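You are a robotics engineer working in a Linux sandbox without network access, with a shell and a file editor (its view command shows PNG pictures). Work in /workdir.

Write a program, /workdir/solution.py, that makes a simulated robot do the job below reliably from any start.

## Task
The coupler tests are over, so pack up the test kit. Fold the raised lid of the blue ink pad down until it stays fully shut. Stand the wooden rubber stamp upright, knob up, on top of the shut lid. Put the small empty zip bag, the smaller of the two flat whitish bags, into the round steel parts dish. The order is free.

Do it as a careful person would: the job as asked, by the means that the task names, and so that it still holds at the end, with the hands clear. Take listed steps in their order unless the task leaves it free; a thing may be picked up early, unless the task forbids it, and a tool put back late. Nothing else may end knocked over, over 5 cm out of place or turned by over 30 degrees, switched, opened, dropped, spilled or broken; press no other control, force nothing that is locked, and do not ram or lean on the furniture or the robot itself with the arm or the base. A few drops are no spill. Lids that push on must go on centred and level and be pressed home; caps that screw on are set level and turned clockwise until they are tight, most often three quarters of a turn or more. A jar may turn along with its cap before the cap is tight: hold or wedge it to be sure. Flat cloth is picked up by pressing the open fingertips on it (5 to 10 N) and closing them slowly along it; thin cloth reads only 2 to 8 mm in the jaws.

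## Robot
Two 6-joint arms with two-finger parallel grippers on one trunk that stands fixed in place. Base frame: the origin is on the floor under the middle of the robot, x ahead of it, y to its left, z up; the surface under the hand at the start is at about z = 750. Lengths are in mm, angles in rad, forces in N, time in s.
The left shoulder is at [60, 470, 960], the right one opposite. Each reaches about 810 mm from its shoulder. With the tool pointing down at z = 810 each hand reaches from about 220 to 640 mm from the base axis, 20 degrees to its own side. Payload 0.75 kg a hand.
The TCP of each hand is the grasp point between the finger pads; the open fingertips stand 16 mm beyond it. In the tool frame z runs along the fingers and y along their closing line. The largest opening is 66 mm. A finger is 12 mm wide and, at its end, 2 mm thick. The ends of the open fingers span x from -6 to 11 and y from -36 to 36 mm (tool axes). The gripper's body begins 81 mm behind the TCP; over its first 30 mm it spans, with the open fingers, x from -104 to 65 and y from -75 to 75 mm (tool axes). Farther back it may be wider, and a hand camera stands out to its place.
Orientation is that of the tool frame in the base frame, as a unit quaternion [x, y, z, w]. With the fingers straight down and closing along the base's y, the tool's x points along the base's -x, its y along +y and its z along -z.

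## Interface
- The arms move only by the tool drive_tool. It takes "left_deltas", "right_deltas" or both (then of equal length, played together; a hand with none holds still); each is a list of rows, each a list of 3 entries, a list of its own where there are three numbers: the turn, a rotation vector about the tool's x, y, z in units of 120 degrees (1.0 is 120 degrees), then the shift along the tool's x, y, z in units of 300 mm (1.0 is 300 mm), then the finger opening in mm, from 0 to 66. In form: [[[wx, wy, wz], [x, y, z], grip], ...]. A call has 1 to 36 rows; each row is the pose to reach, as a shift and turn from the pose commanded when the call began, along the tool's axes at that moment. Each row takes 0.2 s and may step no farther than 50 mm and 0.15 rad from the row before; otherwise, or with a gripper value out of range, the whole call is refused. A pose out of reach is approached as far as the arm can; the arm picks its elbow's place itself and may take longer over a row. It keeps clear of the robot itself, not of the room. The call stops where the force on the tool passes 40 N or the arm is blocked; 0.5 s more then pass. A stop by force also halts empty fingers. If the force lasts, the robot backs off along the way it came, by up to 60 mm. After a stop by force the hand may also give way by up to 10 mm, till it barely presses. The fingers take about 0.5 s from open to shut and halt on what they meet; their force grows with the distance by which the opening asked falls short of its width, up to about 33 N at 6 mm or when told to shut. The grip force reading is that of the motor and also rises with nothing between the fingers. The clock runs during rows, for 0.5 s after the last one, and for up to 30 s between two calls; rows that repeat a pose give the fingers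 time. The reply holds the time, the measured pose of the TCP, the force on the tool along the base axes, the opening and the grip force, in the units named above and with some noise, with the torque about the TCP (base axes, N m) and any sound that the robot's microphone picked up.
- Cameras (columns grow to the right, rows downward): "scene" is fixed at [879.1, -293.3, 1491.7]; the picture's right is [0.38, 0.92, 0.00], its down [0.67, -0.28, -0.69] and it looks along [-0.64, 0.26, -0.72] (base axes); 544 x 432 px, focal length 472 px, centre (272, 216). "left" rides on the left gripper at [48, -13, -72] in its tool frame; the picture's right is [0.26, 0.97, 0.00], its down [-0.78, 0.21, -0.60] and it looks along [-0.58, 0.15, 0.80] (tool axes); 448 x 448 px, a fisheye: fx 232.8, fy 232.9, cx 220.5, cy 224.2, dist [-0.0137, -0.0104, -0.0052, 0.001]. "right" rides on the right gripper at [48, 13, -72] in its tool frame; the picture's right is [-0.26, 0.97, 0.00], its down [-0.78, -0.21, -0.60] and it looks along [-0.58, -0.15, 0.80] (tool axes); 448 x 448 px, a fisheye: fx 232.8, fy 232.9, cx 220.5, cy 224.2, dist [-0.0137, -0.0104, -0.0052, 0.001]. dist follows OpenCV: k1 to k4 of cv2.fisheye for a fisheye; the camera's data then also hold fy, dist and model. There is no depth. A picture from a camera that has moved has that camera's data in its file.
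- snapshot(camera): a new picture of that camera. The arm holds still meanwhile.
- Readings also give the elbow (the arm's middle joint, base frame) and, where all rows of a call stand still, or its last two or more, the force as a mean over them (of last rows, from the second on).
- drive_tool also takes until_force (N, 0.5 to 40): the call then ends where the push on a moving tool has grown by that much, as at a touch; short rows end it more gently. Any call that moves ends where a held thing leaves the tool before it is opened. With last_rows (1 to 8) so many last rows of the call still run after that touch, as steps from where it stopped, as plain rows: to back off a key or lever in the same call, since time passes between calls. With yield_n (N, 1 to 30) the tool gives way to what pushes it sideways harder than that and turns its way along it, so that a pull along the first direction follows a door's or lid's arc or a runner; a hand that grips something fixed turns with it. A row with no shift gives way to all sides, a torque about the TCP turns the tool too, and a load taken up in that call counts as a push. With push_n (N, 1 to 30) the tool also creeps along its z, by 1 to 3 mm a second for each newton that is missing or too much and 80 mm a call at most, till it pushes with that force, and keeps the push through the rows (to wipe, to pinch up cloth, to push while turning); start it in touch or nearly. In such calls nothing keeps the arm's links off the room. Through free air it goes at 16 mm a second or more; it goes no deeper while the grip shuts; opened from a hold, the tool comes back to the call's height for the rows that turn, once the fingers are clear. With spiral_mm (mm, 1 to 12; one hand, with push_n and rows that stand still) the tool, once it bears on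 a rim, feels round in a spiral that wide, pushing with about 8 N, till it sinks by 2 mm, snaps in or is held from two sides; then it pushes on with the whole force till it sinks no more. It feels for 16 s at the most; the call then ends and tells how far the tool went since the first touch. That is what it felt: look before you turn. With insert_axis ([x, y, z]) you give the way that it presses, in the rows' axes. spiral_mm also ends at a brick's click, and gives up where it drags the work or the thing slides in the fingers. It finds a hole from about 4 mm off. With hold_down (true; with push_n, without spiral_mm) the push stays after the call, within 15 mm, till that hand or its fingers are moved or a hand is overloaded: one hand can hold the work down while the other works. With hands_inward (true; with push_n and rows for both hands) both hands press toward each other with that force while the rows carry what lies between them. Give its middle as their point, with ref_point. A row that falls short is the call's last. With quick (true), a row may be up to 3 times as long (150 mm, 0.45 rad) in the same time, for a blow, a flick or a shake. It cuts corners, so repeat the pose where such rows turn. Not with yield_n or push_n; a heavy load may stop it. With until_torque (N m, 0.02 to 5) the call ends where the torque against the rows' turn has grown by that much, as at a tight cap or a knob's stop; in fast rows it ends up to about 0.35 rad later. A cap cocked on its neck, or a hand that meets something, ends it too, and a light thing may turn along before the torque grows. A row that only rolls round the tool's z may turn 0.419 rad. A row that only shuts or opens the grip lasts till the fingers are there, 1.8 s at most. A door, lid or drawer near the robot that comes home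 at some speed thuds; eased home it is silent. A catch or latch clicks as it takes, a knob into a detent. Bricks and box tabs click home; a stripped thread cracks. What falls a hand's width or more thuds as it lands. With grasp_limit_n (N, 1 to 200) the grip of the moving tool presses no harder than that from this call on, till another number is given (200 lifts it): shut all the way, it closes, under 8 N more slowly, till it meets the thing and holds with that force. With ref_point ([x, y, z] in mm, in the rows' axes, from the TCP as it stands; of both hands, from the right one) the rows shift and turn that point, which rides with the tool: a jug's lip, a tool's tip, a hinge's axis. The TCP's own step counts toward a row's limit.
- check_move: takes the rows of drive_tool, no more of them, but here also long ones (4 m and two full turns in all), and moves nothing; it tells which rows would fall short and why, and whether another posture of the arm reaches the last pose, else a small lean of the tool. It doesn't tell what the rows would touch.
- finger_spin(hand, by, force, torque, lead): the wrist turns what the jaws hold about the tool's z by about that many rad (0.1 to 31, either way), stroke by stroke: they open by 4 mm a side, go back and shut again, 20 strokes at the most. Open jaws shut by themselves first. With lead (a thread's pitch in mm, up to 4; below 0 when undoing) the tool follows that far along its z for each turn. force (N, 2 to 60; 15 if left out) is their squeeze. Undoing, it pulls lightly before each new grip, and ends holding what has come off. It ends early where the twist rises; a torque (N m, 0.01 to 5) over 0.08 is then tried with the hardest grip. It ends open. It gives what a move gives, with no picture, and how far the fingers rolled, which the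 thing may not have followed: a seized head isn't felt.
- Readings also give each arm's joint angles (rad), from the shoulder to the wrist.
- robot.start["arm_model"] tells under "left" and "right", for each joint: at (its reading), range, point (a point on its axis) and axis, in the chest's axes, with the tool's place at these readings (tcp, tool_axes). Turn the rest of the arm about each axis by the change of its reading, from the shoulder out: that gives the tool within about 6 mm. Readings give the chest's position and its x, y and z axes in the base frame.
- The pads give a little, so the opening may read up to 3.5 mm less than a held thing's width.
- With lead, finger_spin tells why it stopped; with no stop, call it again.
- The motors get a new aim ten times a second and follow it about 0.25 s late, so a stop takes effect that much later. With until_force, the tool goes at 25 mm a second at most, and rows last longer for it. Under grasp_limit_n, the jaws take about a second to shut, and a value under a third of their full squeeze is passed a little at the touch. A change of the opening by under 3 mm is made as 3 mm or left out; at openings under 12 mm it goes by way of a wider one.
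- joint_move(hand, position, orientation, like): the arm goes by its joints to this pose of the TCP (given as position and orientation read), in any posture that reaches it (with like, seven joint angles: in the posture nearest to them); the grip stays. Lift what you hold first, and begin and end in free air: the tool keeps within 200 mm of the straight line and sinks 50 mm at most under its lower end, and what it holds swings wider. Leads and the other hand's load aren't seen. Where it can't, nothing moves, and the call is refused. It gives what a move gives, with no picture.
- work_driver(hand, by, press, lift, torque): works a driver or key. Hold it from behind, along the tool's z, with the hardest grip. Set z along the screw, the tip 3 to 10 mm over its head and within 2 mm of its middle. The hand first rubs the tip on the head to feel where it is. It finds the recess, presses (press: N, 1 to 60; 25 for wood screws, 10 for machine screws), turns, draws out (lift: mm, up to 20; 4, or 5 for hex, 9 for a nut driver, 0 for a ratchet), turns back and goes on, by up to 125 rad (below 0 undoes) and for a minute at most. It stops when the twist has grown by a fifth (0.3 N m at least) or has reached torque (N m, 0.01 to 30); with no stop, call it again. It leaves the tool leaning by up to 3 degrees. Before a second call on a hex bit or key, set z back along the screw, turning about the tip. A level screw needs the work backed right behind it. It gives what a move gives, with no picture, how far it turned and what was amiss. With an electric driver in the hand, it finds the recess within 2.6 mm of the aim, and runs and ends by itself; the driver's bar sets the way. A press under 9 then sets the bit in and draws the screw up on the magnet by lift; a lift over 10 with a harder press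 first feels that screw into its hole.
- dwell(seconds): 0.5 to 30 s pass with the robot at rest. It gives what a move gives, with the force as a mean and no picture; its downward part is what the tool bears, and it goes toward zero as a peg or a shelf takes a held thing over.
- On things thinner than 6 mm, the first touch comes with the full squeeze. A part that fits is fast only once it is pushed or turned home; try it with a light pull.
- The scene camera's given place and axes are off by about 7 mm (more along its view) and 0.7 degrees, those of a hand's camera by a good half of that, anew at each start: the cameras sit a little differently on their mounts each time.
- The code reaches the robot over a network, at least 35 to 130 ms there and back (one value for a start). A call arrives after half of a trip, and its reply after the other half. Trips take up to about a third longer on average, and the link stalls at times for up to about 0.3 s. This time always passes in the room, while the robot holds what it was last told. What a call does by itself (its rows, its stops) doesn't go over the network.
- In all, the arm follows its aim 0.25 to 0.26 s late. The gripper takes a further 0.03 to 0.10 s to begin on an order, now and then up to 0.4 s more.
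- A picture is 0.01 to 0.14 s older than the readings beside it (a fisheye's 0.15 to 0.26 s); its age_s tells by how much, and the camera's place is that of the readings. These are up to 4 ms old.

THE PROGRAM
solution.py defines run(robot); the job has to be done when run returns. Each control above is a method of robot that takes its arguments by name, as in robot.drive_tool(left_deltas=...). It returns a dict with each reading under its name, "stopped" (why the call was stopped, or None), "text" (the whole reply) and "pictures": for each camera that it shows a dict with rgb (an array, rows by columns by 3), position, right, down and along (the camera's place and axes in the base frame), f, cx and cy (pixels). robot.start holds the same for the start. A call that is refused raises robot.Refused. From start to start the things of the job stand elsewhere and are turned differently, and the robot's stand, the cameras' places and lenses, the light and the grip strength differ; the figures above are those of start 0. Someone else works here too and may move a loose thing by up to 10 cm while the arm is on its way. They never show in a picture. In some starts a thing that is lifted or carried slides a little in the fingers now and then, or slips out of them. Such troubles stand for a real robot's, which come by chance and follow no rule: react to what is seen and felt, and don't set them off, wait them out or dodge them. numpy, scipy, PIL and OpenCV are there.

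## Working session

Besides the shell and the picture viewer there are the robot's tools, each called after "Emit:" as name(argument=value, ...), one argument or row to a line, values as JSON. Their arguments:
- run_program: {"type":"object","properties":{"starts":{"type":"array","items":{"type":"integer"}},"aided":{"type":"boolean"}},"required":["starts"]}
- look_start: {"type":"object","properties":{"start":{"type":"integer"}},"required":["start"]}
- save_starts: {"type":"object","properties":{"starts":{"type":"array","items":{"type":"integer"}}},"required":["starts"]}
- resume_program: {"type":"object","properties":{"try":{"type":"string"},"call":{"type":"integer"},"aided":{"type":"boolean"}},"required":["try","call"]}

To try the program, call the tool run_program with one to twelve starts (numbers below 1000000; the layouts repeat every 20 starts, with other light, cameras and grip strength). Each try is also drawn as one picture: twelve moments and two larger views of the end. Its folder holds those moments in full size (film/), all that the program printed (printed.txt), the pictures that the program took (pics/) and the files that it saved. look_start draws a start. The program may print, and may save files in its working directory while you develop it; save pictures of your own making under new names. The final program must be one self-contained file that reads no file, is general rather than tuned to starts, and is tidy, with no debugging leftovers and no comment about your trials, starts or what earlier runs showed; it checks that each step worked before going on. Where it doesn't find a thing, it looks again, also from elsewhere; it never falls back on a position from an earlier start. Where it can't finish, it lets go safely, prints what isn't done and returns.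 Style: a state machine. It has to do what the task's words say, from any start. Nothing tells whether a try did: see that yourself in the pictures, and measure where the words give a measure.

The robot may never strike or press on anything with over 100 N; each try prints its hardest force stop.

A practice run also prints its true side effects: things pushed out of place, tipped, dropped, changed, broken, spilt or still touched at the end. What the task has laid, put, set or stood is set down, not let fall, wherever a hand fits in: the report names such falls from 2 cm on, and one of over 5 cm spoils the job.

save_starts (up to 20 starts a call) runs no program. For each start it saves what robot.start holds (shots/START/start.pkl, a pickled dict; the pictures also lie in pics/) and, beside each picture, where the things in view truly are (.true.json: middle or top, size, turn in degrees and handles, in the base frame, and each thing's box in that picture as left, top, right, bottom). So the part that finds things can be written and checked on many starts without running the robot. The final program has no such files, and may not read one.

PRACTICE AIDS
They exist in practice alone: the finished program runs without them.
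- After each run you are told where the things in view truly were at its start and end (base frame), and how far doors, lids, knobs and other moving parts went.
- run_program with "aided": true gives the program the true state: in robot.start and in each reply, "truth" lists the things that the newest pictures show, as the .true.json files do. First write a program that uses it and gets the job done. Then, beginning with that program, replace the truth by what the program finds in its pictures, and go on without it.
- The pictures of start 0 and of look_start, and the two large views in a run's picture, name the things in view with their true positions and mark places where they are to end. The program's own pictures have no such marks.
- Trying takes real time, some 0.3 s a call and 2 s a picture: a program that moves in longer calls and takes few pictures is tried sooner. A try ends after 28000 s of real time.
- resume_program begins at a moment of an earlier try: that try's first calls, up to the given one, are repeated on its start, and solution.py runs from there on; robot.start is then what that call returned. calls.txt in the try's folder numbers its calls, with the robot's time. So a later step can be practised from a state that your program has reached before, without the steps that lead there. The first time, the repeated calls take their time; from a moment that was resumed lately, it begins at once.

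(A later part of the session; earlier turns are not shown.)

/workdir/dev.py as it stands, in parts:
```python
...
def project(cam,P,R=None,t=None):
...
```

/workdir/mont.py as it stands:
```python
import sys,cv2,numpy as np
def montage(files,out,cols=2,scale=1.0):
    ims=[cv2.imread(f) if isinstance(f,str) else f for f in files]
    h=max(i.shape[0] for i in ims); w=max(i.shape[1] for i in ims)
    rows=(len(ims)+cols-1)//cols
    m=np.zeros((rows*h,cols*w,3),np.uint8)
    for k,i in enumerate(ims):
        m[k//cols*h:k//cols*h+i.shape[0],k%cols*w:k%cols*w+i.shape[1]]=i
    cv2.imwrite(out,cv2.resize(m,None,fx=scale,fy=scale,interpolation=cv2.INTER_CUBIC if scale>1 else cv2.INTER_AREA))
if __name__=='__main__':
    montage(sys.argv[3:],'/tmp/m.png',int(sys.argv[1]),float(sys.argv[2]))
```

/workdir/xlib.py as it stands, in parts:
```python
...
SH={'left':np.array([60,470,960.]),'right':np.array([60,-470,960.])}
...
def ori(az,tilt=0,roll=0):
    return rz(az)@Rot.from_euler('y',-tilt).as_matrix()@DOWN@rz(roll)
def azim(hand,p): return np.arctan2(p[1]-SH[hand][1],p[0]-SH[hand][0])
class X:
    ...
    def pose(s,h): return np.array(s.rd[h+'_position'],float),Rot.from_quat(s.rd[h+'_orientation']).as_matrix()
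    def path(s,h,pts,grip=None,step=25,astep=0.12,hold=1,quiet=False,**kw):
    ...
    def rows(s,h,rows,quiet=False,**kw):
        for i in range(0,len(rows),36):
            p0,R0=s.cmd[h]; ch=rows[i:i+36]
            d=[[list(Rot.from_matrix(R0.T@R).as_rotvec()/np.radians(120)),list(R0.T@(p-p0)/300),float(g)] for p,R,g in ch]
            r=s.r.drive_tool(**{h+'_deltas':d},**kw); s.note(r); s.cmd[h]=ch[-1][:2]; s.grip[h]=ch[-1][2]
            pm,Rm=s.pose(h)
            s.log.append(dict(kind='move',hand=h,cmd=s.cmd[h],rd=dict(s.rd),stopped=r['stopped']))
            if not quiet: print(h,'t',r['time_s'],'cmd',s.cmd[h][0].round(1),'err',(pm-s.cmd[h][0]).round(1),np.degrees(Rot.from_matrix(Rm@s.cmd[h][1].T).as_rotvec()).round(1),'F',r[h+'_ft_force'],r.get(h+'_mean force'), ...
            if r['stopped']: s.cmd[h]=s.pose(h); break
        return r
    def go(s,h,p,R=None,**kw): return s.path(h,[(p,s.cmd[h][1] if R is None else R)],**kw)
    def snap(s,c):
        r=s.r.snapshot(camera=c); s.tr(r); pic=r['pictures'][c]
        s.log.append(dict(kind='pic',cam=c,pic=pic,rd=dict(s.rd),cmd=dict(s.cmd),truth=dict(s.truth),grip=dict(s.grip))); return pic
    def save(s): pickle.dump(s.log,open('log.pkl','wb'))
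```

```bash
cd /workdir; P=runs/004_start0/pics; cut -c1-330 runs/004_start0/printed.txt | head -16; python3 mont.py 4 0.8 $(ls $P/*_left.png | sed -n '2,5p') $(ls $P/*_right.png | sed -n '2p;7p;9,10p')
```

```text
right t 4.0 cmd [ 606.3 -106.4  897.9] err [-2.2  1.   1.6] [ 0.3  0.7 -0.3] F [-24.2, -16.1, -1.4] [-22.54, -15.27, -0.75] gap 39.9 0.1  []
right t 6.1 cmd [ 606.3 -106.4  782.9] err [2.7 4.1 8.5] [ 0.8 -0.  -0.2] F [4.4, 3.8, 5.0] [5.18, 3.51, 4.96] gap 39.9 0.0  []
right t 7.5 cmd [ 606.3 -106.4  772.9] err [2.  3.7 6.6] [ 0.8  0.1 -0.2] F [-0.8, -0.5, 4.3] [-0.74, -0.4, 5.01] gap 39.9 0.1  []
right t 8.9 cmd [ 606.3 -106.4  764.9] err [2.  3.3 7.7] [ 0.8 -0.  -0.2] F [5.9, 4.3, 4.4] [6.42, 3.84, 4.63] gap 39.9 0.0  []
right t 10.3 cmd [ 606.3 -106.4  759.9] err [ 2.5  4.  11.8] [ 0.9 -0.3 -0.3] F [-4.2, -2.9, 9.4] [-4.36, -2.73, 8.65] gap 39.9 0.1  []
right t 11.7 cmd [ 606.3 -106.4  754.9] err [ 3.6  4.7 16.7] [ 1.3 -0.6 -0.3] F [-11.1, -7.1, 13.0] [-10.33, -6.83, 11.85] gap 39.9 0.1  []
right t 13.1 cmd [ 606.3 -106.4  749.9] err [ 4.6  5.6 21.6] [ 1.6 -1.  -0.3] F [-18.6, -11.9, 15.9] [-18.83, -12.39, 15.37] gap 39.9 0.1  []
right t 15.6 cmd [ 606.3 -106.4  749.9] err [ 5.2  7.6 21.5] [ 1.8 -1.2 -0.1] F [1.3, 1.4, 12.0] [-12.62, -7.83, 13.44] gap 17.9 1.0  []
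{'name': 'zip bag', 'centre': [613.0, -97.0, 759.0], 'corners': [[637.0, -110.0, 753.0], [624.0, -75.0, 776.0], [596.0, -84.0, 753.0], [593.0, -119.0, 757.0]], 'top_z': 777.0, 'own_corners': [[596.0, -84.0, 753.0], [593.0, -119.0, 757.0], [637.0, -110.0, 753.0], [624.0, -75.0, 776.0]], 'lies_open': 0.6}
right t 22.6 cmd [ 606.3 -106.4  749.9] err [ 5.9  8.  21.4] [ 1.6 -1.5 -0. ] F [-5.6, -3.9, 11.8] [-6.67, -4.19, 11.38] gap 1.5 14.6  []
{'name': 'zip bag', 'centre': [612.0, -95.0, 759.0], 'corners': [[633.0, -97.0, 753.0], [625.0, -77.0, 773.0], [592.0, -104.0, 758.0], [596.0, -116.0, 761.0]], 'top_z': 778.0, 'own_corners': [[602.0, -90.0, 753.0], [596.0, -116.0, 761.0], [633.0, -97.0, 753.0], [625.0, -77.0, 773.0]], 'lies_open': 0.39}
right t 25.4 cmd [ 606.3 -106.4  807.9] err [ -4.6  -1.1 -24.5] [-0.8  1.8 -0.1] F [19.1, 13.2, -8.8] [18.28, 12.79, -8.54] gap 1.5 15.0  []
{'name': 'zip bag', 'centre': [601.0, -105.0, 770.0], 'corners': [[621.0, -105.0, 759.0], [615.0, -86.0, 783.0], [582.0, -111.0, 768.0], [588.0, -128.0, 774.0]], 'top_z': 788.0, 'own_corners': [[593.0, -98.0, 760.0], [588.0, -128.0, 774.0], [621.0, -105.0, 759.0], [615.0, -86.0, 783.0]], 'lies_open': 0.38}
left t 27.8 cmd [366.5 204.9 890. ] err [1.7 0.5 6.1] [-0.3 -0.5  0. ] F [1.2, 0.4, 5.5] [1.61, -0.37, 5.46] gap 50.2 0.0  []
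left t 29.6 cmd [366.5 204.9 830. ] err [ 2.3 -0.2  6.3] [-0.3 -0.4  0. ] F [2.0, -0.2, 5.3] [2.13, -0.85, 5.45] gap 50.2 0.1  []
left t 31.9 cmd [333.6 200.3 828.7] err [ 0.2  2.7 -6.5] [0.8 0.7 0. ] F [11.0, -10.0, -6.7] [11.25, -9.54, -5.2] gap 50.2 0.0  []
```

View /tmp/m.png

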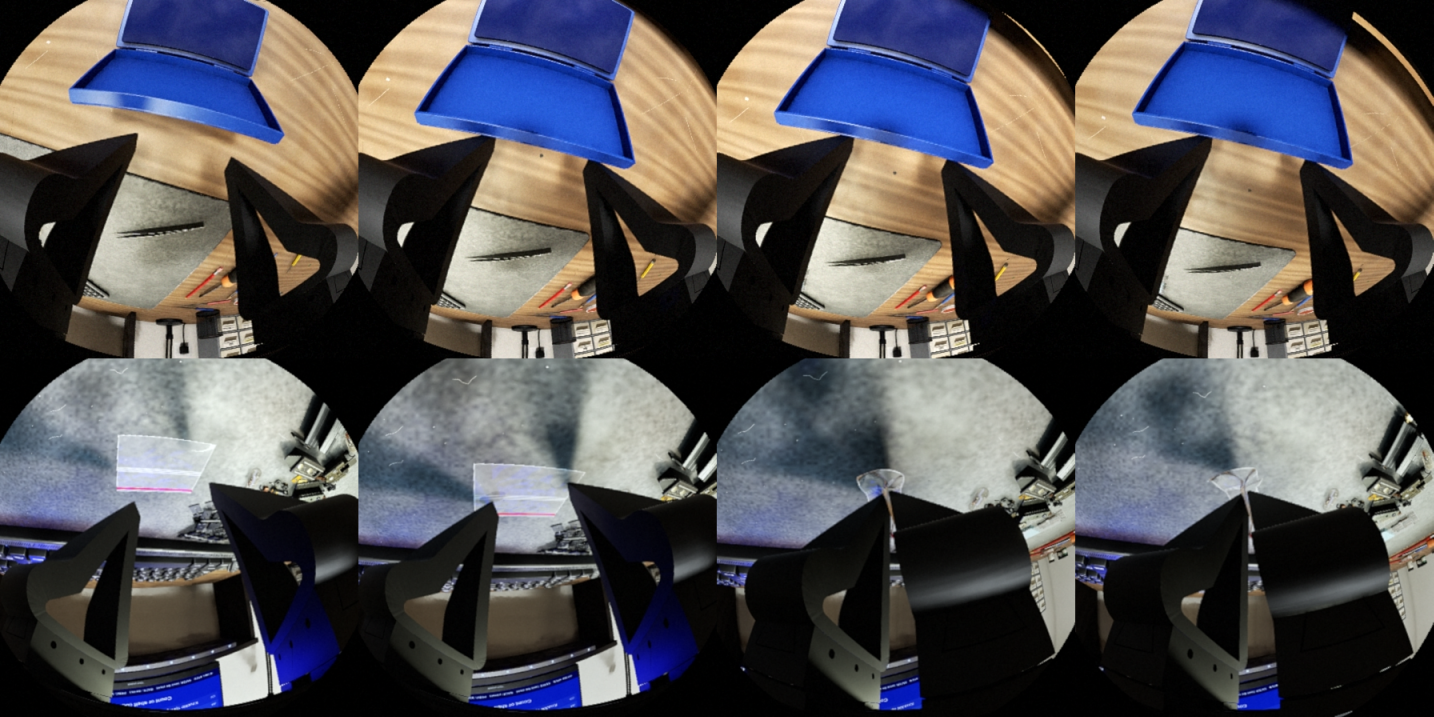

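```bash
cd /workdir; cat >> xlib.py <<'E'

class Kin:
    def __init__(s,m,chest=(0,0,960)):
        idx=[0,1,3,4,5,6]; s.idx=idx
        s.q0=np.array(m['at'])[idx]; s.ax=np.array(m['axis'])[idx]; s.ax/=np.linalg.norm(s.ax,axis=1)[:,None]
        s.pt=np.array(m['point'])[idx]+chest; s.rng=np.array(m['range'])[idx]
        s.p0=np.array(m['tcp'])+chest; s.R0=Rot.from_matrix(np.array(m['tool_axes']).T).as_matrix()
    def fk(s,q):
        R=np.eye(3); t=np.zeros(3); A=[];P=[]
        E=Rot.from_rotvec(s.ax*(q-s.q0)[:,None]).as_matrix()
        for j in range(6):
            A.append(R@s.ax[j]); P.append(R@s.pt[j]+t)
            t=R@(s.pt[j]-E[j]@s.pt[j])+t; R=R@E[j]
        p=R@s.p0+t; A=np.array(A);P=np.array(P)
        s.P=P; s.A=A
        return p,R@s.R0,np.vstack([np.cross(A,p-P).T,A.T])
    def ik(s,p,R,q):
        q=q.copy()
        for i in range(40):
            a,Ra,J=s.fk(q); e=np.r_[p-a,200*Rot.from_matrix(R@Ra.T).as_rotvec()]
            if np.linalg.norm(e)<0.02: break
            J[3:]*=200; d=np.linalg.solve(J.T@J+4*np.eye(6),J.T@e); q+=d*min(1,0.3/abs(d).max())
        return q,np.linalg.norm(e)
E
cat > t2.py <<'E'
from xlib import *
import sys
np.set_printoptions(suppress=True,precision=1,linewidth=170)
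d=pickle.load(open('shots/0/start.pkl','rb'))
K={h:Kin(d['arm_model'][h]) for h in SH}
for run in ('003','004'):
    L=pickle.load(open(f'runs/{run}_start0/log.pkl','rb'))
    prev={h:K[h].q0 for h in SH}
    for e in L:
        if e['kind']!='move': continue
        h=e['hand']; k=K[h]; q=np.array(e['rd'][h+'_joint angles'])[k.idx]
        p,R,J=k.fk(q); P=k.P.copy()
        qc,_=k.ik(*e['cmd'],q)
        print(h[0],'fkerr',p-e['rd'][h+'_position'],'dq',((q-prev[h])*1000).round().astype(int),'lag',((qc-q)*1000).round().astype(int),'r',np.hypot(*(P[2]-P[1])[:2]).round(),np.hypot(*(P[4]-P[1])[:2]).round(),np.hypot(*(p-P[1])[:2]).round()); prev[h]=q
E
python3 t2.py
```

```text
r fkerr [-0.1  0.   0.3] dq [ -681  -511   868    11  -358 -1073] lag [  1 -13   4 -10  -2   2] r 25.0 317.0 315.0
l fkerr [-0.2  0.1 -0.5] dq [ 205  -40  266   -2 -219 -687] lag [  0 -18   4   2  -4  -3] r 66.0 359.0 355.0
l fkerr [-0.6 -0.1 -0.5] dq [   4   56  176    0 -264    0] lag [-4 12  3  2  0 -3] r 82.0 353.0 356.0
l fkerr [-0.2 -0.1 -0.8] dq [   0   84   75    0 -161    0] lag [-4 14  3  2 -1 -3] r 107.0 353.0 357.0
l fkerr [-0.4  0.1 -0.3] dq [   -2     5     2    -1    -3 -1217] lag [-1  9  1  2  2 -7] r 108.0 354.0 356.0
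l fkerr [-0.2 -0.3 -0.6] dq [   0    2    0    0    0 2433] lag [-2  7  2  4  1  2] r 109.0 354.0 356.0
l fkerr [-0.2  0.2 -0.3] dq [    3  -243   295    -9  -464 -1206] lag [ -5 -15   4  12  -3 -13] r 37.0 273.0 354.0
l fkerr [-0.3 -0.1 -0.6] dq [-619 -258 -180   21  874  -14] lag [  1  -5 -13  -9   4   1] r 42.0 250.0 248.0
r fkerr [-0.7  0.3 -0.6] dq [ 665  389 -518  -10  110    8] lag [  0  19 -18   0   7  -6] r 139.0 438.0 439.0
r fkerr [-0.2  0.3  0.3] dq [  -2   61  158    0 -232   -5] lag [ 2 18  6  0 -3 -1] r 155.0 440.0 444.0
r fkerr [-0.4 -0.4 -0.1] dq [   0   71   74    0 -143    0] lag [ 2 14  6  0 -1 -1] r 174.0 442.0 445.0
r fkerr [-0.3  0.5  0.5] dq [   2    2    3    2   -2 1216] lag [-1 11  4 -1  0  4] r 174.0 442.0 445.0
r fkerr [ 0.1 -0.4  0. ] dq [    0  -166   391    -4  -630 -1216] lag [ -1 -20   4   2   0  -1] r 130.0 361.0 442.0
r fkerr [-0.1 -0.4 -0.4] dq [-264 -371   84    4  712    2] lag [ -4 -14   2  -2   7  -3] r 21.0 297.0 295.0
r fkerr [-0.2 -0.2  0. ] dq [   0  118  141    0 -284    1] lag [-4 15  4 -2  1 -4] r 57.0 293.0 297.0
r fkerr [0.3 0.1 0.7] dq [ -197   581 -1145     7   408    -8] lag [  2  11 -10  -9   1   4] r 212.0 511.0 546.0
r fkerr [-0.1  0.5  0.1] dq [  -5  170  -52    0 -197    2] lag [-3  7 -5 -9 -8  2] r 247.0 539.0 590.0
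r fkerr [ 0.3 -0.3  0.1] dq [  -2  106    0    0 -462    3] lag [-1 11 -7 -9 -3 -1] r 264.0 549.0 663.0
r fkerr [ 0.4 -0.4 -0.6] dq [  0  86   2   0 -91   0] lag [ -1   5  12  -9 -13  -1] r 277.0 551.0 666.0
r fkerr [-0.1 -0.2  0.6] dq [ -484   422  -136    10  -815 -1067] lag [ -1   4   3  -9 -14  -4] r 260.0 556.0 655.0
r fkerr [-0.1 -0.   0.4] dq [   0  157   77    3 -251   -3] lag [ -1   3  23 -12 -16  -1] r 282.0 559.0 661.0
r fkerr [0.1 0.1 0.3] dq [  0  21   0   0 -18   0] lag [ -1   1  21 -12 -15  -1] r 284.0 559.0 660.0
r fkerr [-0.   0.3 -0.1] dq [  0  11   5   0 -19   0] lag [ -1   5  14 -12  -9  -1] r 286.0 558.0 660.0
r fkerr [0.2 0.  0.2] dq [ 0  2  0  0 -7  0] lag [ -1  13  12 -12 -10  -1] r 286.0 558.0 661.0
r fkerr [0.1 0.3 0.6] dq [ 0  1  0  2 -9  0] lag [ -1  22  10 -14  -9  -1] r 286.0 558.0 662.0
r fkerr [-0.2 -0.1 -0.7] dq [ 0  4 -1  0 -8  0] lag [ -1  28   8 -14  -9  -1] r 286.0 558.0 663.0
r fkerr [0.2 0.5 0.3] dq [ 2  3 -6  3 -6 -5] lag [ -3  25  14 -17  -3   4] r 287.0 559.0 665.0
r fkerr [-0.5  0.8 -0.3] dq [ 2  2 -1 -7 -3  5] lag [ -5  23  15 -10   0  -1] r 287.0 559.0 666.0
r fkerr [0.1 0.1 0.5] dq [ -4 -42  12  -1 103  -2] lag [ -1 -42  11  -9  -2   1] r 282.0 558.0 652.0
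l fkerr [ 0.2  0.1 -0.1] dq [  17  210  276    0 -506  156] lag [ 4 12  5  1 -7  5] r 138.0 405.0 406.0
l fkerr [-0.3 -0.3 -0.6] dq [   1  108   65    2 -172    1] lag [ 3 11  5 -1 -8  4] r 166.0 406.0 407.0
l fkerr [-0.3 -0.2  0. ] dq [ 63 -21  94   0 -46  63] lag [  5 -19   4  -1  -3   6] r 161.0 386.0 382.0
l fkerr [ 0.3 -0.  -0.1] dq [ 42 -32  45   0 -14  44] lag [  4 -22   5  -1  -1   3] r 152.0 375.0 372.0
l fkerr [-0.9  0.3 -0.4] dq [ 44 -17  46   0 -29  44] lag [  3 -22   6  -1  -3   2] r 148.0 365.0 361.0
l fkerr [-0.3 -0.3 -0.2] dq [ 40  -2  43   0 -48  40] lag [  3 -16   6  -1  -1   1] r 147.0 356.0 353.0
l fkerr [ 0.  -0.   0.1] dq [ 31  12  37  -2 -76  33] lag [ 5 11  7  1 -2  1] r 151.0 348.0 351.0
l fkerr [ 0.5 -0.  -0. ] dq [  7  32  10   0 -44   9] lag [ 7 14  8  1 -4  1] r 159.0 347.0 350.0
l fkerr [-0.5 -0.1 -0.5] dq [  2  19   2   0 -17   0] lag [ 5 12  7  1 -5  1] r 164.0 347.0 349.0
l fkerr [-0.2 -0.2  0.3] dq [  2  14   4   0 -20   1] lag [ 3 15  4  1 -2  0] r 168.0 346.0 349.0
l fkerr [-0.1  0.2 -0.2] dq [  1  17   1   0 -15   2] lag [ 2 15  3  1 -5 -2] r 172.0 346.0 348.0
l fkerr [0.1 0.1 0.1] dq [   6 -244  -59   -7  335   11] lag [ -4 -17 -14   8  12 -13] r 106.0 345.0 341.0
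```

```bash
cd /workdir; sed -i 's/s.note(r); s.cmd\[h\]=ch/s.note(r); s.tr(r); s.cmd[h]=ch/' xlib.py; cat > solution.py <<'E'
import sys; sys.path.insert(0,'/workdir')
from xlib import *
np.set_printoptions(suppress=True)
def run(robot):
    x=X(robot); T=x.truth
    out=open('out.txt','w')
    pad=np.array(T['ink pad']['centre'])
    tcp=lambda tip,R: np.array(tip,float)-16*R[:,2]
    h='left'
    x.go('right',[350,-350,1000],quiet=True)
    lid=T['ink pad lid']; piv=np.array(lid['pivot']); u=pad-piv; u[2]=0; u/=np.linalg.norm(u); Z=np.array([0,0,1.])
    az=np.arctan2(-u[1],-u[0]); a0=azim(h,pad)
    if np.cos(az-a0)<0: az+=np.pi
    R=ori(az)
    slope=0.5 if pad[0]<300 else 0.0
    s=piv-u*55+[0,0,28 if slope else 45]
    x.go(h,tcp(s+[0,0,100],R),R,grip=50,hold=2,quiet=True); x.snap(h)
    x.go(h,tcp(s-6*Z,R),R,hold=3,quiet=True); x.snap(h)
    off=np.array([0,0,7.])
    for k in range(0,20):
        want=tcp(s+u*4*k+Z*min(4*k*slope,28),R)
        x.go(h,want+off,R,step=4,hold=1,quiet=True)
        m=x.pose(h)[0]; off[2]+=0.5*(want-m)[2]
        if k%4==0: x.snap(h)
        d=m+16*R[:,2]-piv
        print(k,'tip u,z',round(d@u,1),round(d[2],1),'lid',T['ink pad lid']['now'],'pad',round((T['ink pad']['centre']-pad)@u,1),T['ink pad']['centre'][2],T['ink pad']['yaw'],T['ink pad']['tilt'],file=out)
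    x.go(h,x.cmd[h][0]+60*Z,R,hold=3,quiet=True); x.snap(h); x.snap('scene')
    x.save(); out.close()
E
```

```text
(no output)
```

Emit:
run_program(
  starts=[13,11],
  aided=true,
)

```text
start 13: the program ran to its end; ended at 37 s after 33 calls; force stops 0; side effects: none; picture: runs/005_start13/film.png
truly, at the start (base frame, mm): ink pad lid middle [319.0, 158.0, 790.0], turned to 110.5 degrees (shut 0.0, open 178.0); rubber stamp middle [397.0, -80.0, 788.0], turned 149.0 degrees; ink pad middle [294.0, 109.0, 757.0], turned -27.0 degrees; zip bag middle [663.0, -152.0, 754.0], its own corners [[636.0, -129.0, 753.0], [644.0, -181.0, 754.0], [689.0, -174.0, 754.0], [682.0, -123.0, 753.0]], 100% lying open; dish top [369.0, -242.0, 764.0], turned -117.0 degrees; sprue offcut middle [355.0, -244.0, 765.0], turned -82.0 degrees; steel parts dish middle [369.0, -242.0, 771.0], turned -117.0 degrees; sprue offcut middle [384.0, -239.0, 765.0], turned -97.0 degrees; tweezers middle [553.0, 184.0, 757.0], turned -58.0 degrees; tweezers leg middle [555.0, 189.0, 757.0], turned to -0.0 degrees (shut 0.0, open 5.0); black height gauge middle [579.0, -89.0, 763.0], turned -154.0 degrees; scratched height gauge middle [595.0, -31.0, 759.0], turned 180.0 degrees; studded height gauge middle [616.0, -66.0, 759.0], turned -82.0 degrees; grey height gauge middle [636.0, -24.0, 760.0], turned -53.0 degrees
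truly, at the end (base frame, mm): ink pad lid middle [307.0, 136.0, 795.0], turned to 71.7 degrees (shut 0.0, open 178.0); rubber stamp middle [397.0, -80.0, 788.0], turned 149.0 degrees; ink pad middle [293.0, 107.0, 757.0], turned -26.0 degrees; zip bag middle [663.0, -152.0, 754.0], its own corners [[636.0, -129.0, 753.0], [644.0, -181.0, 754.0], [689.0, -174.0, 754.0], [682.0, -123.0, 753.0]], 100% lying open; dish top [369.0, -242.0, 764.0], turned -117.0 degrees; sprue offcut middle [355.0, -244.0, 765.0], turned -82.0 degrees; steel parts dish middle [369.0, -242.0, 771.0], turned -117.0 degrees; tweezers middle [553.0, 184.0, 757.0], turned -58.0 degrees; tweezers leg middle [555.0, 189.0, 757.0], turned to -0.0 degrees (shut 0.0, open 5.0); coupler head middle [606.0, -6.0, 757.0], turned 138.0 degrees; whisker coupler middle [602.0, -15.0, 755.0], turned 26.0 degrees; scratched height gauge middle [595.0, -31.0, 759.0], turned 180.0 degrees; whisker coupler middle [615.0, -9.0, 760.0], turned 95.0 degrees; plastic coupler middle [620.0, 4.0, 757.0], turned -100.0 degrees; plain shank coupler middle [613.0, -11.0, 758.0], turned -73.0 degrees; whisker coupler middle [615.0, -4.0, 755.0], turned -28.0 degrees
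truly, parts that move: ink pad lid turns from 0 (shut) to 178 (open) degrees: 110.5 at the start, 71.7 to 110.5 on the way, 71.7 at the end; tweezers leg turns from 0 (shut) to 5 (open) degrees: -0 at the start, -0 to -0 on the way, -0 at the end

start 11: the program ran to its end; ended at 33 s after 33 calls; force stops 0; side effects: none; picture: runs/005_start11/film.png
truly, at the start (base frame, mm): ink pad lid middle [338.0, 148.0, 790.0], turned to 110.5 degrees (shut 0.0, open 178.0); rubber stamp middle [327.0, -197.0, 788.0], turned -109.0 degrees; ink pad middle [344.0, 93.0, 757.0], turned 6.0 degrees; zip bag middle [663.0, -252.0, 754.0], its own corners [[636.0, -229.0, 753.0], [644.0, -281.0, 754.0], [689.0, -274.0, 754.0], [682.0, -223.0, 753.0]], 100% lying open; dish top [345.0, -467.0, 764.0], turned 136.0 degrees; sprue offcut middle [348.0, -453.0, 765.0], turned 171.0 degrees; black height gauge middle [579.0, -189.0, 763.0], turned -154.0 degrees; tweezers middle [553.0, 84.0, 757.0], turned -58.0 degrees; steel parts dish middle [345.0, -467.0, 771.0], turned 136.0 degrees; tweezers leg middle [555.0, 89.0, 757.0], turned to -0.0 degrees (shut 0.0, open 5.0); studded height gauge middle [616.0, -166.0, 759.0], turned -82.0 degrees; scratched height gauge middle [595.0, -131.0, 759.0], turned 180.0 degrees; whisker coupler middle [615.0, -109.0, 760.0], turned 95.0 degrees; grey height gauge middle [636.0, -124.0, 760.0], turned -53.0 degrees; leaflet bag middle [630.0, -420.0, 753.0], its own corners [[590.0, -379.0, 753.0], [586.0, -456.0, 753.0], [669.0, -462.0, 753.0], [674.0, -384.0, 753.0]], 100% lying open; trip pin coupler middle [661.0, -169.0, 756.0], turned -153.0 degrees
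truly, at the end (base frame, mm): ink pad lid middle [345.0, 96.0, 796.0], turned to 83.6 degrees (shut 0.0, open 178.0); rubber stamp middle [327.0, -197.0, 788.0], turned -109.0 degrees; ink pad middle [349.0, 57.0, 757.0], turned 5.0 degrees; zip bag middle [663.0, -252.0, 754.0], its own corners [[636.0, -229.0, 753.0], [644.0, -281.0, 754.0], [689.0, -274.0, 754.0], [682.0, -223.0, 753.0]], 100% lying open; dish top [345.0, -467.0, 764.0], turned 136.0 degrees; tweezers middle [553.0, 84.0, 757.0], turned -58.0 degrees; tweezers leg middle [555.0, 89.0, 757.0], turned to -0.0 degrees (shut 0.0, open 5.0); steel parts dish middle [345.0, -467.0, 771.0], turned 136.0 degrees; whisker coupler middle [615.0, -109.0, 760.0], turned 95.0 degrees; scratched height gauge middle [595.0, -131.0, 759.0], turned 180.0 degrees; cross screwdriver middle [670.0, 260.0, 765.0], turned -4.0 degrees; black height gauge middle [579.0, -189.0, 763.0], turned -154.0 degrees; leaflet bag middle [630.0, -420.0, 753.0], its own corners [[590.0, -379.0, 753.0], [586.0, -456.0, 753.0], [669.0, -462.0, 753.0], [674.0, -384.0, 753.0]], 100% lying open; blister pack middle [693.0, -31.0, 756.0], turned -96.0 degrees; grey height gauge middle [636.0, -124.0, 760.0], turned -53.0 degrees; pencil middle [710.0, 225.0, 754.0], turned 1.0 degrees
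truly, parts that move: ink pad lid turns from 0 (shut) to 178 (open) degrees: 110.5 at the start, 83.6 to 112.4 on the way, 83.6 at the end; tweezers leg turns from 0 (shut) to 5 (open) degrees: -0 at the start, -0 to -0 on the way, -0 at the end
```

```bash
cd /workdir; paste runs/005*/out.txt runs/006*/out.txt
```

```text
paste: 'runs/006*/out.txt': No such file or directory
```

```bash
cd /workdir; paste runs/005_start13/out.txt runs/005_start11/out.txt | sed 's/tip u,z//g'
```

```text
0  -54.9 28.6 lid 110.5 pad 0.0 757.0 -27.0 0	0  -56.6 46.9 lid 110.5 pad 0.0 757.0 6.0 0
1  -52.4 28.9 lid 110.5 pad 0.0 757.0 -27.0 0	1  -53.2 48.7 lid 110.5 pad 0.0 757.0 6.0 0
2  -49.2 30.7 lid 110.5 pad 0.0 757.0 -27.0 0	2  -48.0 51.8 lid 110.5 pad 0.0 757.0 6.0 0
3  -45.1 32.3 lid 110.5 pad 0.0 757.0 -27.0 0	3  -44.1 50.5 lid 110.5 pad 0.0 757.0 6.0 0
4  -41.3 35.5 lid 110.5 pad 0.0 757.0 -27.0 0	4  -41.1 47.7 lid 112.0 pad 4.0 757.0 5.0 0
5  -37.3 37.8 lid 110.5 pad 0.0 757.0 -27.0 0	5  -36.4 46.2 lid 112.4 pad 9.1 757.0 5.0 0
6  -33.2 40.0 lid 109.1 pad 0.0 757.0 -27.0 0	6  -31.1 45.3 lid 112.3 pad 15.1 757.0 5.0 0
7  -30.0 41.7 lid 107.0 pad 0.0 757.0 -27.0 0	7  -27.4 46.3 lid 110.1 pad 16.1 757.0 5.0 0
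8  -25.1 44.3 lid 103.8 pad 0.9 757.0 -27.0 0	8  -24.4 46.1 lid 109.1 pad 18.2 757.0 5.0 0
9  -21.0 46.3 lid 101.1 pad 0.9 757.0 -27.0 0	9  -19.6 45.1 lid 109.3 pad 23.2 757.0 5.0 0
10  -16.8 48.7 lid 98.1 pad 0.9 757.0 -26.0 0	10  -15.1 44.2 lid 108.5 pad 27.3 757.0 6.0 0
11  -12.9 51.3 lid 95.7 pad 0.9 757.0 -26.0 0	11  -11.5 45.0 lid 107.0 pad 29.3 757.0 5.0 0
12  -8.9 52.7 lid 93.3 pad 2.2 757.0 -26.0 0	12  -7.9 45.4 lid 105.7 pad 32.2 757.0 6.0 0
13  -5.4 55.0 lid 90.9 pad 2.2 757.0 -26.0 0	13  -3.8 45.5 lid 104.4 pad 35.3 757.0 6.0 0
14  -0.8 57.6 lid 87.7 pad 2.2 757.0 -26.0 0	14  0.7 44.6 lid 100.5 pad 35.3 757.0 6.0 0
15  3.4 59.3 lid 85.6 pad 2.2 757.0 -26.0 0	15  5.0 44.0 lid 96.6 pad 36.3 757.0 5.0 0
16  7.6 60.9 lid 82.7 pad 2.2 757.0 -26.0 0	16  8.9 44.5 lid 93.3 pad 36.3 757.0 5.0 0
17  11.3 61.7 lid 79.9 pad 2.2 757.0 -26.0 0	17  12.9 45.1 lid 90.0 pad 36.3 757.0 5.0 0
18  15.7 59.2 lid 75.8 pad 2.2 757.0 -26.0 0	18  16.1 44.8 lid 87.3 pad 36.3 757.0 5.0 0
19  19.6 57.1 lid 71.9 pad 2.2 757.0 -26.0 0	19  20.5 44.8 lid 83.6 pad 36.3 757.0 5.0 0
```

Emit:
save_starts(
  starts=[20,21,22,23,24,25,26,27,28,29,30,31,32,33,34,35,36,37,38,39],
)

```text
shots/20: start.pkl, pics/000_scene.true.json, pics/000_right.true.json, pics/000_left.true.json
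shots/21: start.pkl, pics/000_scene.true.json, pics/000_right.true.json, pics/000_left.true.json
shots/22: start.pkl, pics/000_scene.true.json, pics/000_right.true.json, pics/000_left.true.json
shots/23: start.pkl, pics/000_scene.true.json, pics/000_right.true.json, pics/000_left.true.json
shots/24: start.pkl, pics/000_scene.true.json, pics/000_right.true.json, pics/000_left.true.json
shots/25: start.pkl, pics/000_scene.true.json, pics/000_right.true.json, pics/000_left.true.json
shots/26: start.pkl, pics/000_scene.true.json, pics/000_right.true.json, pics/000_left.true.json
shots/27: start.pkl, pics/000_scene.true.json, pics/000_right.true.json, pics/000_left.true.json
shots/28: start.pkl, pics/000_scene.true.json, pics/000_right.true.json, pics/000_left.true.json
shots/29: start.pkl, pics/000_scene.true.json, pics/000_right.true.json, pics/000_left.true.json
shots/30: start.pkl, pics/000_scene.true.json, pics/000_right.true.json, pics/000_left.true.json
shots/31: start.pkl, pics/000_scene.true.json, pics/000_right.true.json, pics/000_left.true.json
shots/32: start.pkl, pics/000_scene.true.json, pics/000_right.true.json, pics/000_left.true.json
shots/33: start.pkl, pics/000_scene.true.json, pics/000_right.true.json, pics/000_left.true.json
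shots/34: start.pkl, pics/000_scene.true.json, pics/000_right.true.json, pics/000_left.true.json
shots/35: start.pkl, pics/000_scene.true.json, pics/000_right.true.json, pics/000_left.true.json
shots/36: start.pkl, pics/000_scene.true.json, pics/000_right.true.json, pics/000_left.true.json
shots/37: start.pkl, pics/000_scene.true.json, pics/000_right.true.json, pics/000_left.true.json
shots/38: start.pkl, pics/000_scene.true.json, pics/000_right.true.json, pics/000_left.true.json
shots/39: start.pkl, pics/000_scene.true.json, pics/000_right.true.json, pics/000_left.true.json
```

Emit:
save_starts(
  starts=[40,41,42,43,44,45,46,47,48,49,50,51,52,53,54,55,56,57,58,59],
)

```text
shots/40: start.pkl, pics/000_scene.true.json, pics/000_right.true.json, pics/000_left.true.json
shots/41: start.pkl, pics/000_scene.true.json, pics/000_right.true.json, pics/000_left.true.json
shots/42: start.pkl, pics/000_scene.true.json, pics/000_right.true.json, pics/000_left.true.json
shots/43: start.pkl, pics/000_scene.true.json, pics/000_right.true.json, pics/000_left.true.json
shots/44: start.pkl, pics/000_scene.true.json, pics/000_right.true.json, pics/000_left.true.json
shots/45: start.pkl, pics/000_scene.true.json, pics/000_right.true.json, pics/000_left.true.json
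shots/46: start.pkl, pics/000_scene.true.json, pics/000_right.true.json, pics/000_left.true.json
shots/47: start.pkl, pics/000_scene.true.json, pics/000_right.true.json, pics/000_left.true.json
shots/48: start.pkl, pics/000_scene.true.json, pics/000_right.true.json, pics/000_left.true.json
shots/49: start.pkl, pics/000_scene.true.json, pics/000_right.true.json, pics/000_left.true.json
shots/50: start.pkl, pics/000_scene.true.json, pics/000_right.true.json, pics/000_left.true.json
shots/51: start.pkl, pics/000_scene.true.json, pics/000_right.true.json, pics/000_left.true.json
shots/52: start.pkl, pics/000_scene.true.json, pics/000_right.true.json, pics/000_left.true.json
shots/53: start.pkl, pics/000_scene.true.json, pics/000_right.true.json, pics/000_left.true.json
shots/54: start.pkl, pics/000_scene.true.json, pics/000_right.true.json, pics/000_left.true.json
shots/55: start.pkl, pics/000_scene.true.json, pics/000_right.true.json, pics/000_left.true.json
shots/56: start.pkl, pics/000_scene.true.json, pics/000_right.true.json, pics/000_left.true.json
shots/57: start.pkl, pics/000_scene.true.json, pics/000_right.true.json, pics/000_left.true.json
shots/58: start.pkl, pics/000_scene.true.json, pics/000_right.true.json, pics/000_left.true.json
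shots/59: start.pkl, pics/000_scene.true.json, pics/000_right.true.json, pics/000_left.true.json
```

```bash
cd /workdir; cat >> dev.py <<'E'
def load(s):
    d=pickle.load(open(f'shots/{s}/start.pkl','rb')); T={}; B={}
    for c in ('scene','left','right'):
        B[c]={}
        for t in json.load(open(f'shots/{s}/pics/000_{c}.true.json'))['things']:
            T.setdefault(t['name'],t)
            if 'box' in t: B[c][t['name']]=t['box']
    return d,T,B
def crop(im,cx,cy,r,o):
    cx=int(cx);cy=int(cy)
    im=cv2.copyMakeBorder(im,200,200,200,200,0)
    return cv2.resize(im[cy-r+200:cy+r+200,cx-r+200:cx+r+200],(o,o),interpolation=cv2.INTER_CUBIC)
E
python3 - <<'E'
from dev import *
from mont import montage
ims=[]
for s in range(20,60,2):
    d,T,B=load(s)
    for c in ('scene','right'):
        if 'rubber stamp' not in B[c]: continue
        b=B[c]['rubber stamp']; rgb=d['pictures'][c]['rgb']
        f=cv2.GaussianBlur(rgb.astype(np.float32),(0,0),0.8)+12
        y=np.log((f[...,0]+f[...,1])/2/f[...,2])
        cx,cy=(b[0]+b[2])/2,(b[1]+b[3])/2
        yy=crop(y,cx,cy,45,130); yy=np.clip((yy-np.median(yy))*300+90,0,255).astype(np.uint8)
        ims+=[crop(rgb[...,::-1].copy(),cx,cy,45,130),cv2.cvtColor(yy,cv2.COLOR_GRAY2BGR)]
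montage(ims,'/tmp/m.png',12)
for s in (0,20,40): d,T,B=load(s); print(d['pictures']['scene']['position'],T['rubber stamp']['centre'],d['right_position'],d['pictures']['right']['f'],d['pictures']['right']['cx'])
E
```

```text
[ 879.1 -293.3 1491.7] [278.0, -85.0, 788.0] [283.1, -60.9, 1052.4] 232.8 220.5
[ 867.6 -513.5 1343.7] [278.0, -85.0, 788.0] [395.2, -134.3, 975.1] 232.8 220.5
[ 959.4   84.2 1449. ] [278.0, -85.0, 788.0] [283.0, -61.2, 1007.9] 232.8 220.5
```

View /tmp/m.png

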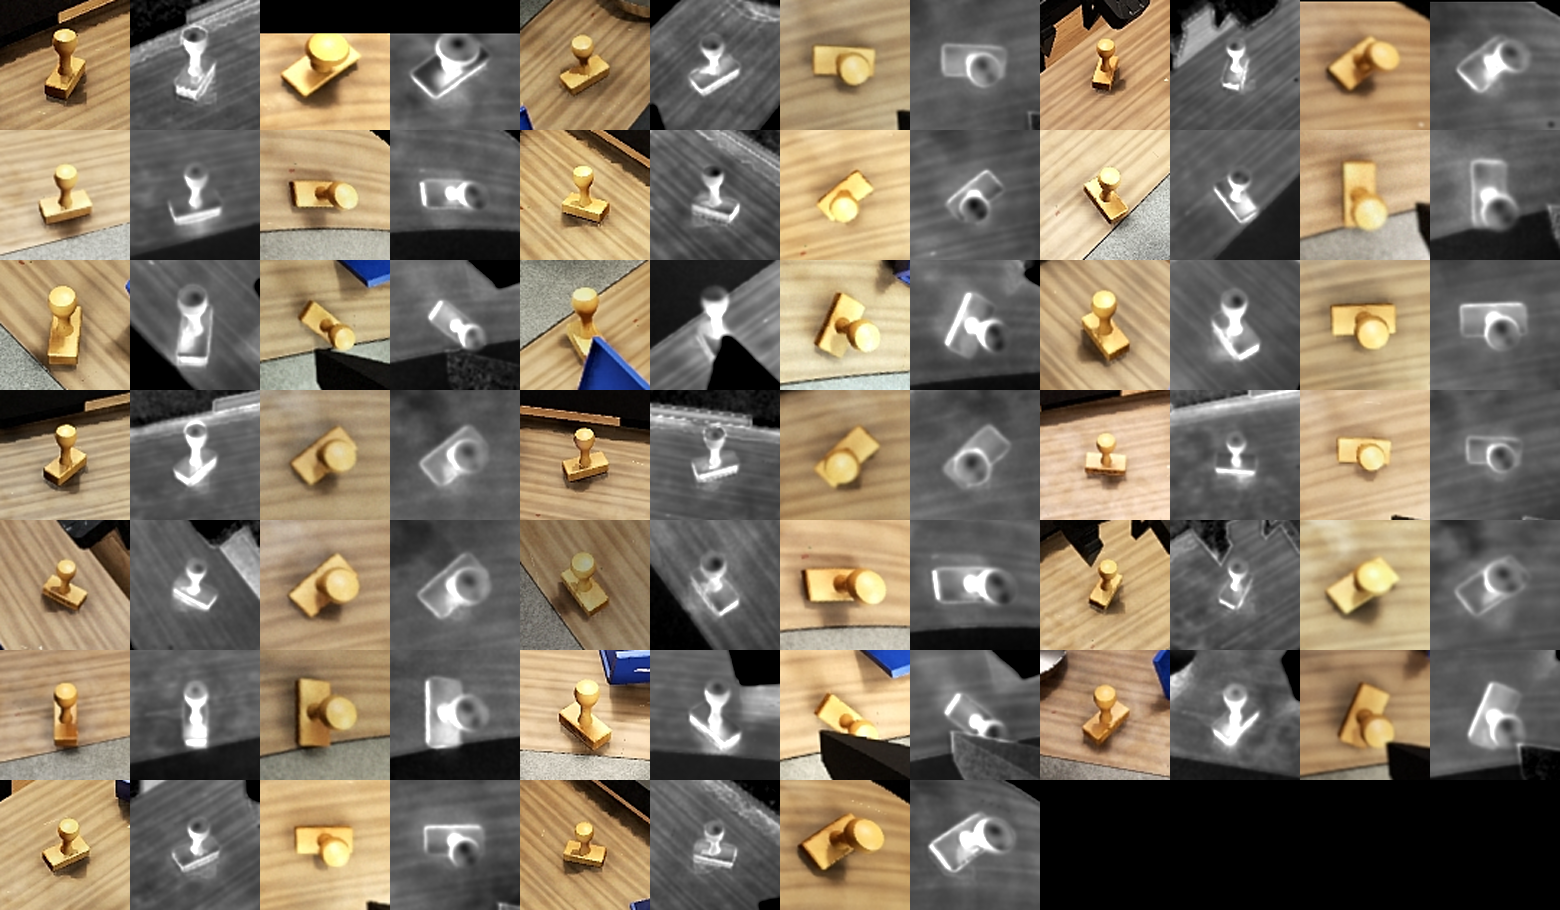

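```bash
cd /workdir; python3 - <<'E'
from dev import *
from mont import montage
ims=[]
L=pickle.load(open('runs/003_start0/log.pkl','rb'))
pics=[e['pic']['rgb'] for e in L if e['kind']=='pic' and e['cam']=='right']
items=[(pics[4],205,125,60),(pics[6],200,100,70)]
for s,c in ((20,'right'),(26,'scene'),(26,'right'),(30,'right'),(42,'scene'),(42,'right'),(48,'right'),(46,'scene'),(52,'scene'),(54,'scene')):
    d,T,B=load(s); b=B[c]['rubber stamp']; items.append((d['pictures'][c]['rgb'],(b[0]+b[2])/2,(b[1]+b[3])/2,45))
for rgb,cx,cy,r in items:
    f=cv2.GaussianBlur(rgb.astype(np.float32),(0,0),0.8)
    R,G,Bl=f[...,0],f[...,1],f[...,2]
    lab=cv2.cvtColor(f/255,cv2.COLOR_RGB2Lab)
    Y=(R+G)/2
    feats=[Y-Bl,(Y-Bl)/np.sqrt(Y+10),(Y-Bl)/(Y+10)**0.35]
    ims.append(crop(rgb[...,::-1].copy(),cx,cy,r,130))
    for y in feats:
        yy=crop(y,cx,cy,r,130); m=np.median(yy); yy=np.clip((yy/m-1)*220+90,0,255).astype(np.uint8)
        ims.append(cv2.cvtColor(yy,cv2.COLOR_GRAY2BGR))
montage(ims,'/tmp/m.png',12)
E
```

```text
(no output)
```

View /tmp/m.png

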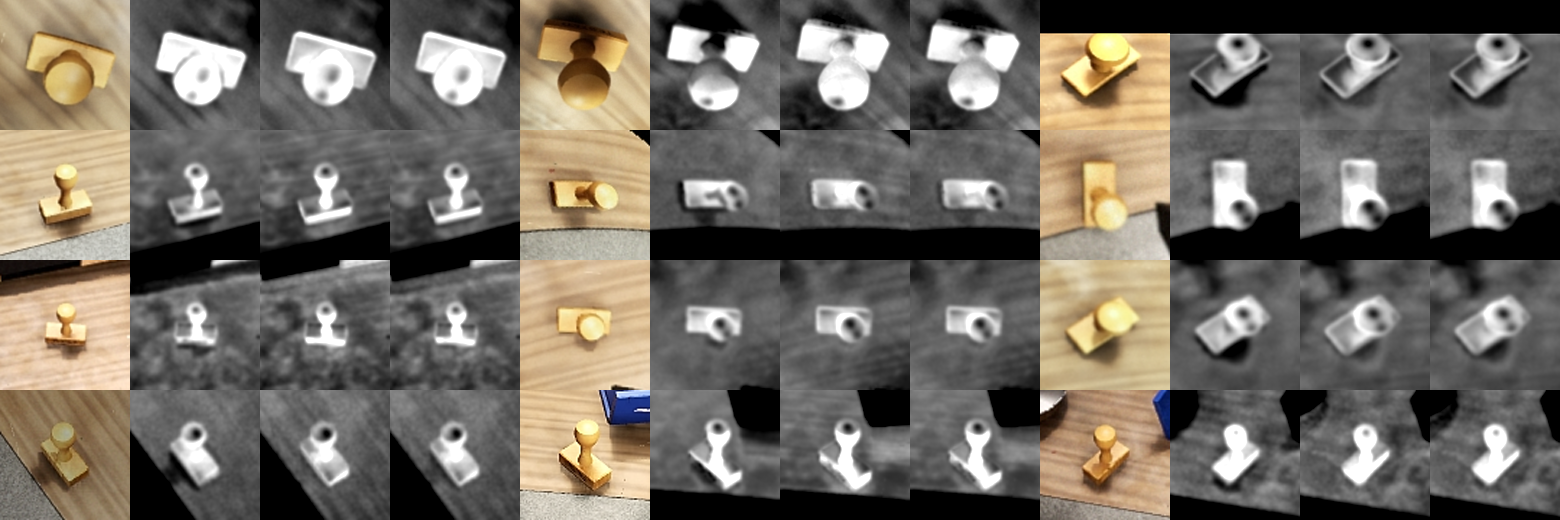

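```bash
cd /workdir; python3 - <<'E'
from dev import *
from mont import montage
np.set_printoptions(suppress=True,precision=3)
for s in (0,1,2):
  d,T,B=load(s)
  for h in ('left','right'):
    c=d['pictures'][h]; Rt=Rot.from_quat(d[h+'_orientation']).as_matrix()
    print(h,Rt.T@(c['position']-d[h+'_position']),Rt.T@c['right'],Rt.T@c['along'],d[h+'_finger_gap'],c['f'],c['cx'],c['cy'])
ims=[]
L=pickle.load(open('runs/003_start0/log.pkl','rb'))
e=[e for e in L if e['kind']=='pic' and e['cam']=='right'][4]
L=pickle.load(open('runs/004_start0/log.pkl','rb'))
e2=[e for e in L if e['kind']=='pic' and e['cam']=='right']
for e in (e,e2[0]):
    c=e['pic']; Rt=Rot.from_quat(e['rd']['right_orientation']).as_matrix(); p=np.array(e['rd']['right_position']); g=e['rd']['right_finger_gap']/2
    im=(255*(c['rgb'][...,::-1]/255.)**0.55).astype(np.uint8)
    im=cv2.resize(im[110:330],None,fx=3,fy=3,interpolation=cv2.INTER_CUBIC)
    for sg in(-1,1):
        for q,col in (([6,g,16],(0,0,255)),([-6,g,16],(0,255,0)),([6,g+2,16],(255,0,255)),([6,g,0],(255,0,0)),([6,g,-20],(255,255,0))):
            u=project(c,p+Rt@(np.array(q)*[1,sg,1])); cv2.circle(im,(int((u[0]+.5)*3),int((u[1]-110+.5)*3)),3,col,-1)
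    ims.append(im)
montage(ims,'/tmp/m.png',1)
E
```

```text
left [ 47.855 -12.015 -72.317] [ 0.257  0.966 -0.   ] [-0.576  0.153  0.803] 66.1 232.8 220.5 224.2
right [ 48.505  13.375 -72.047] [-0.256  0.967  0.   ] [-0.578 -0.153  0.802] 66.1 232.8 220.5 224.2
left [ 48.034 -11.777 -72.234] [ 0.255  0.967 -0.001] [-0.578  0.153  0.802] 66.1 232.8 220.5 224.2
right [ 48.495  13.219 -72.026] [-0.256  0.967 -0.002] [-0.576 -0.151  0.803] 66.1 232.8 220.5 224.2
left [ 49.08  -13.165 -72.29 ] [ 0.256  0.967 -0.003] [-0.575  0.155  0.803] 66.1 232.8 220.5 224.2
right [ 48.307  12.874 -72.143] [-0.256  0.967 -0.001] [-0.578 -0.152  0.802] 66.1 232.8 220.5 224.2
```

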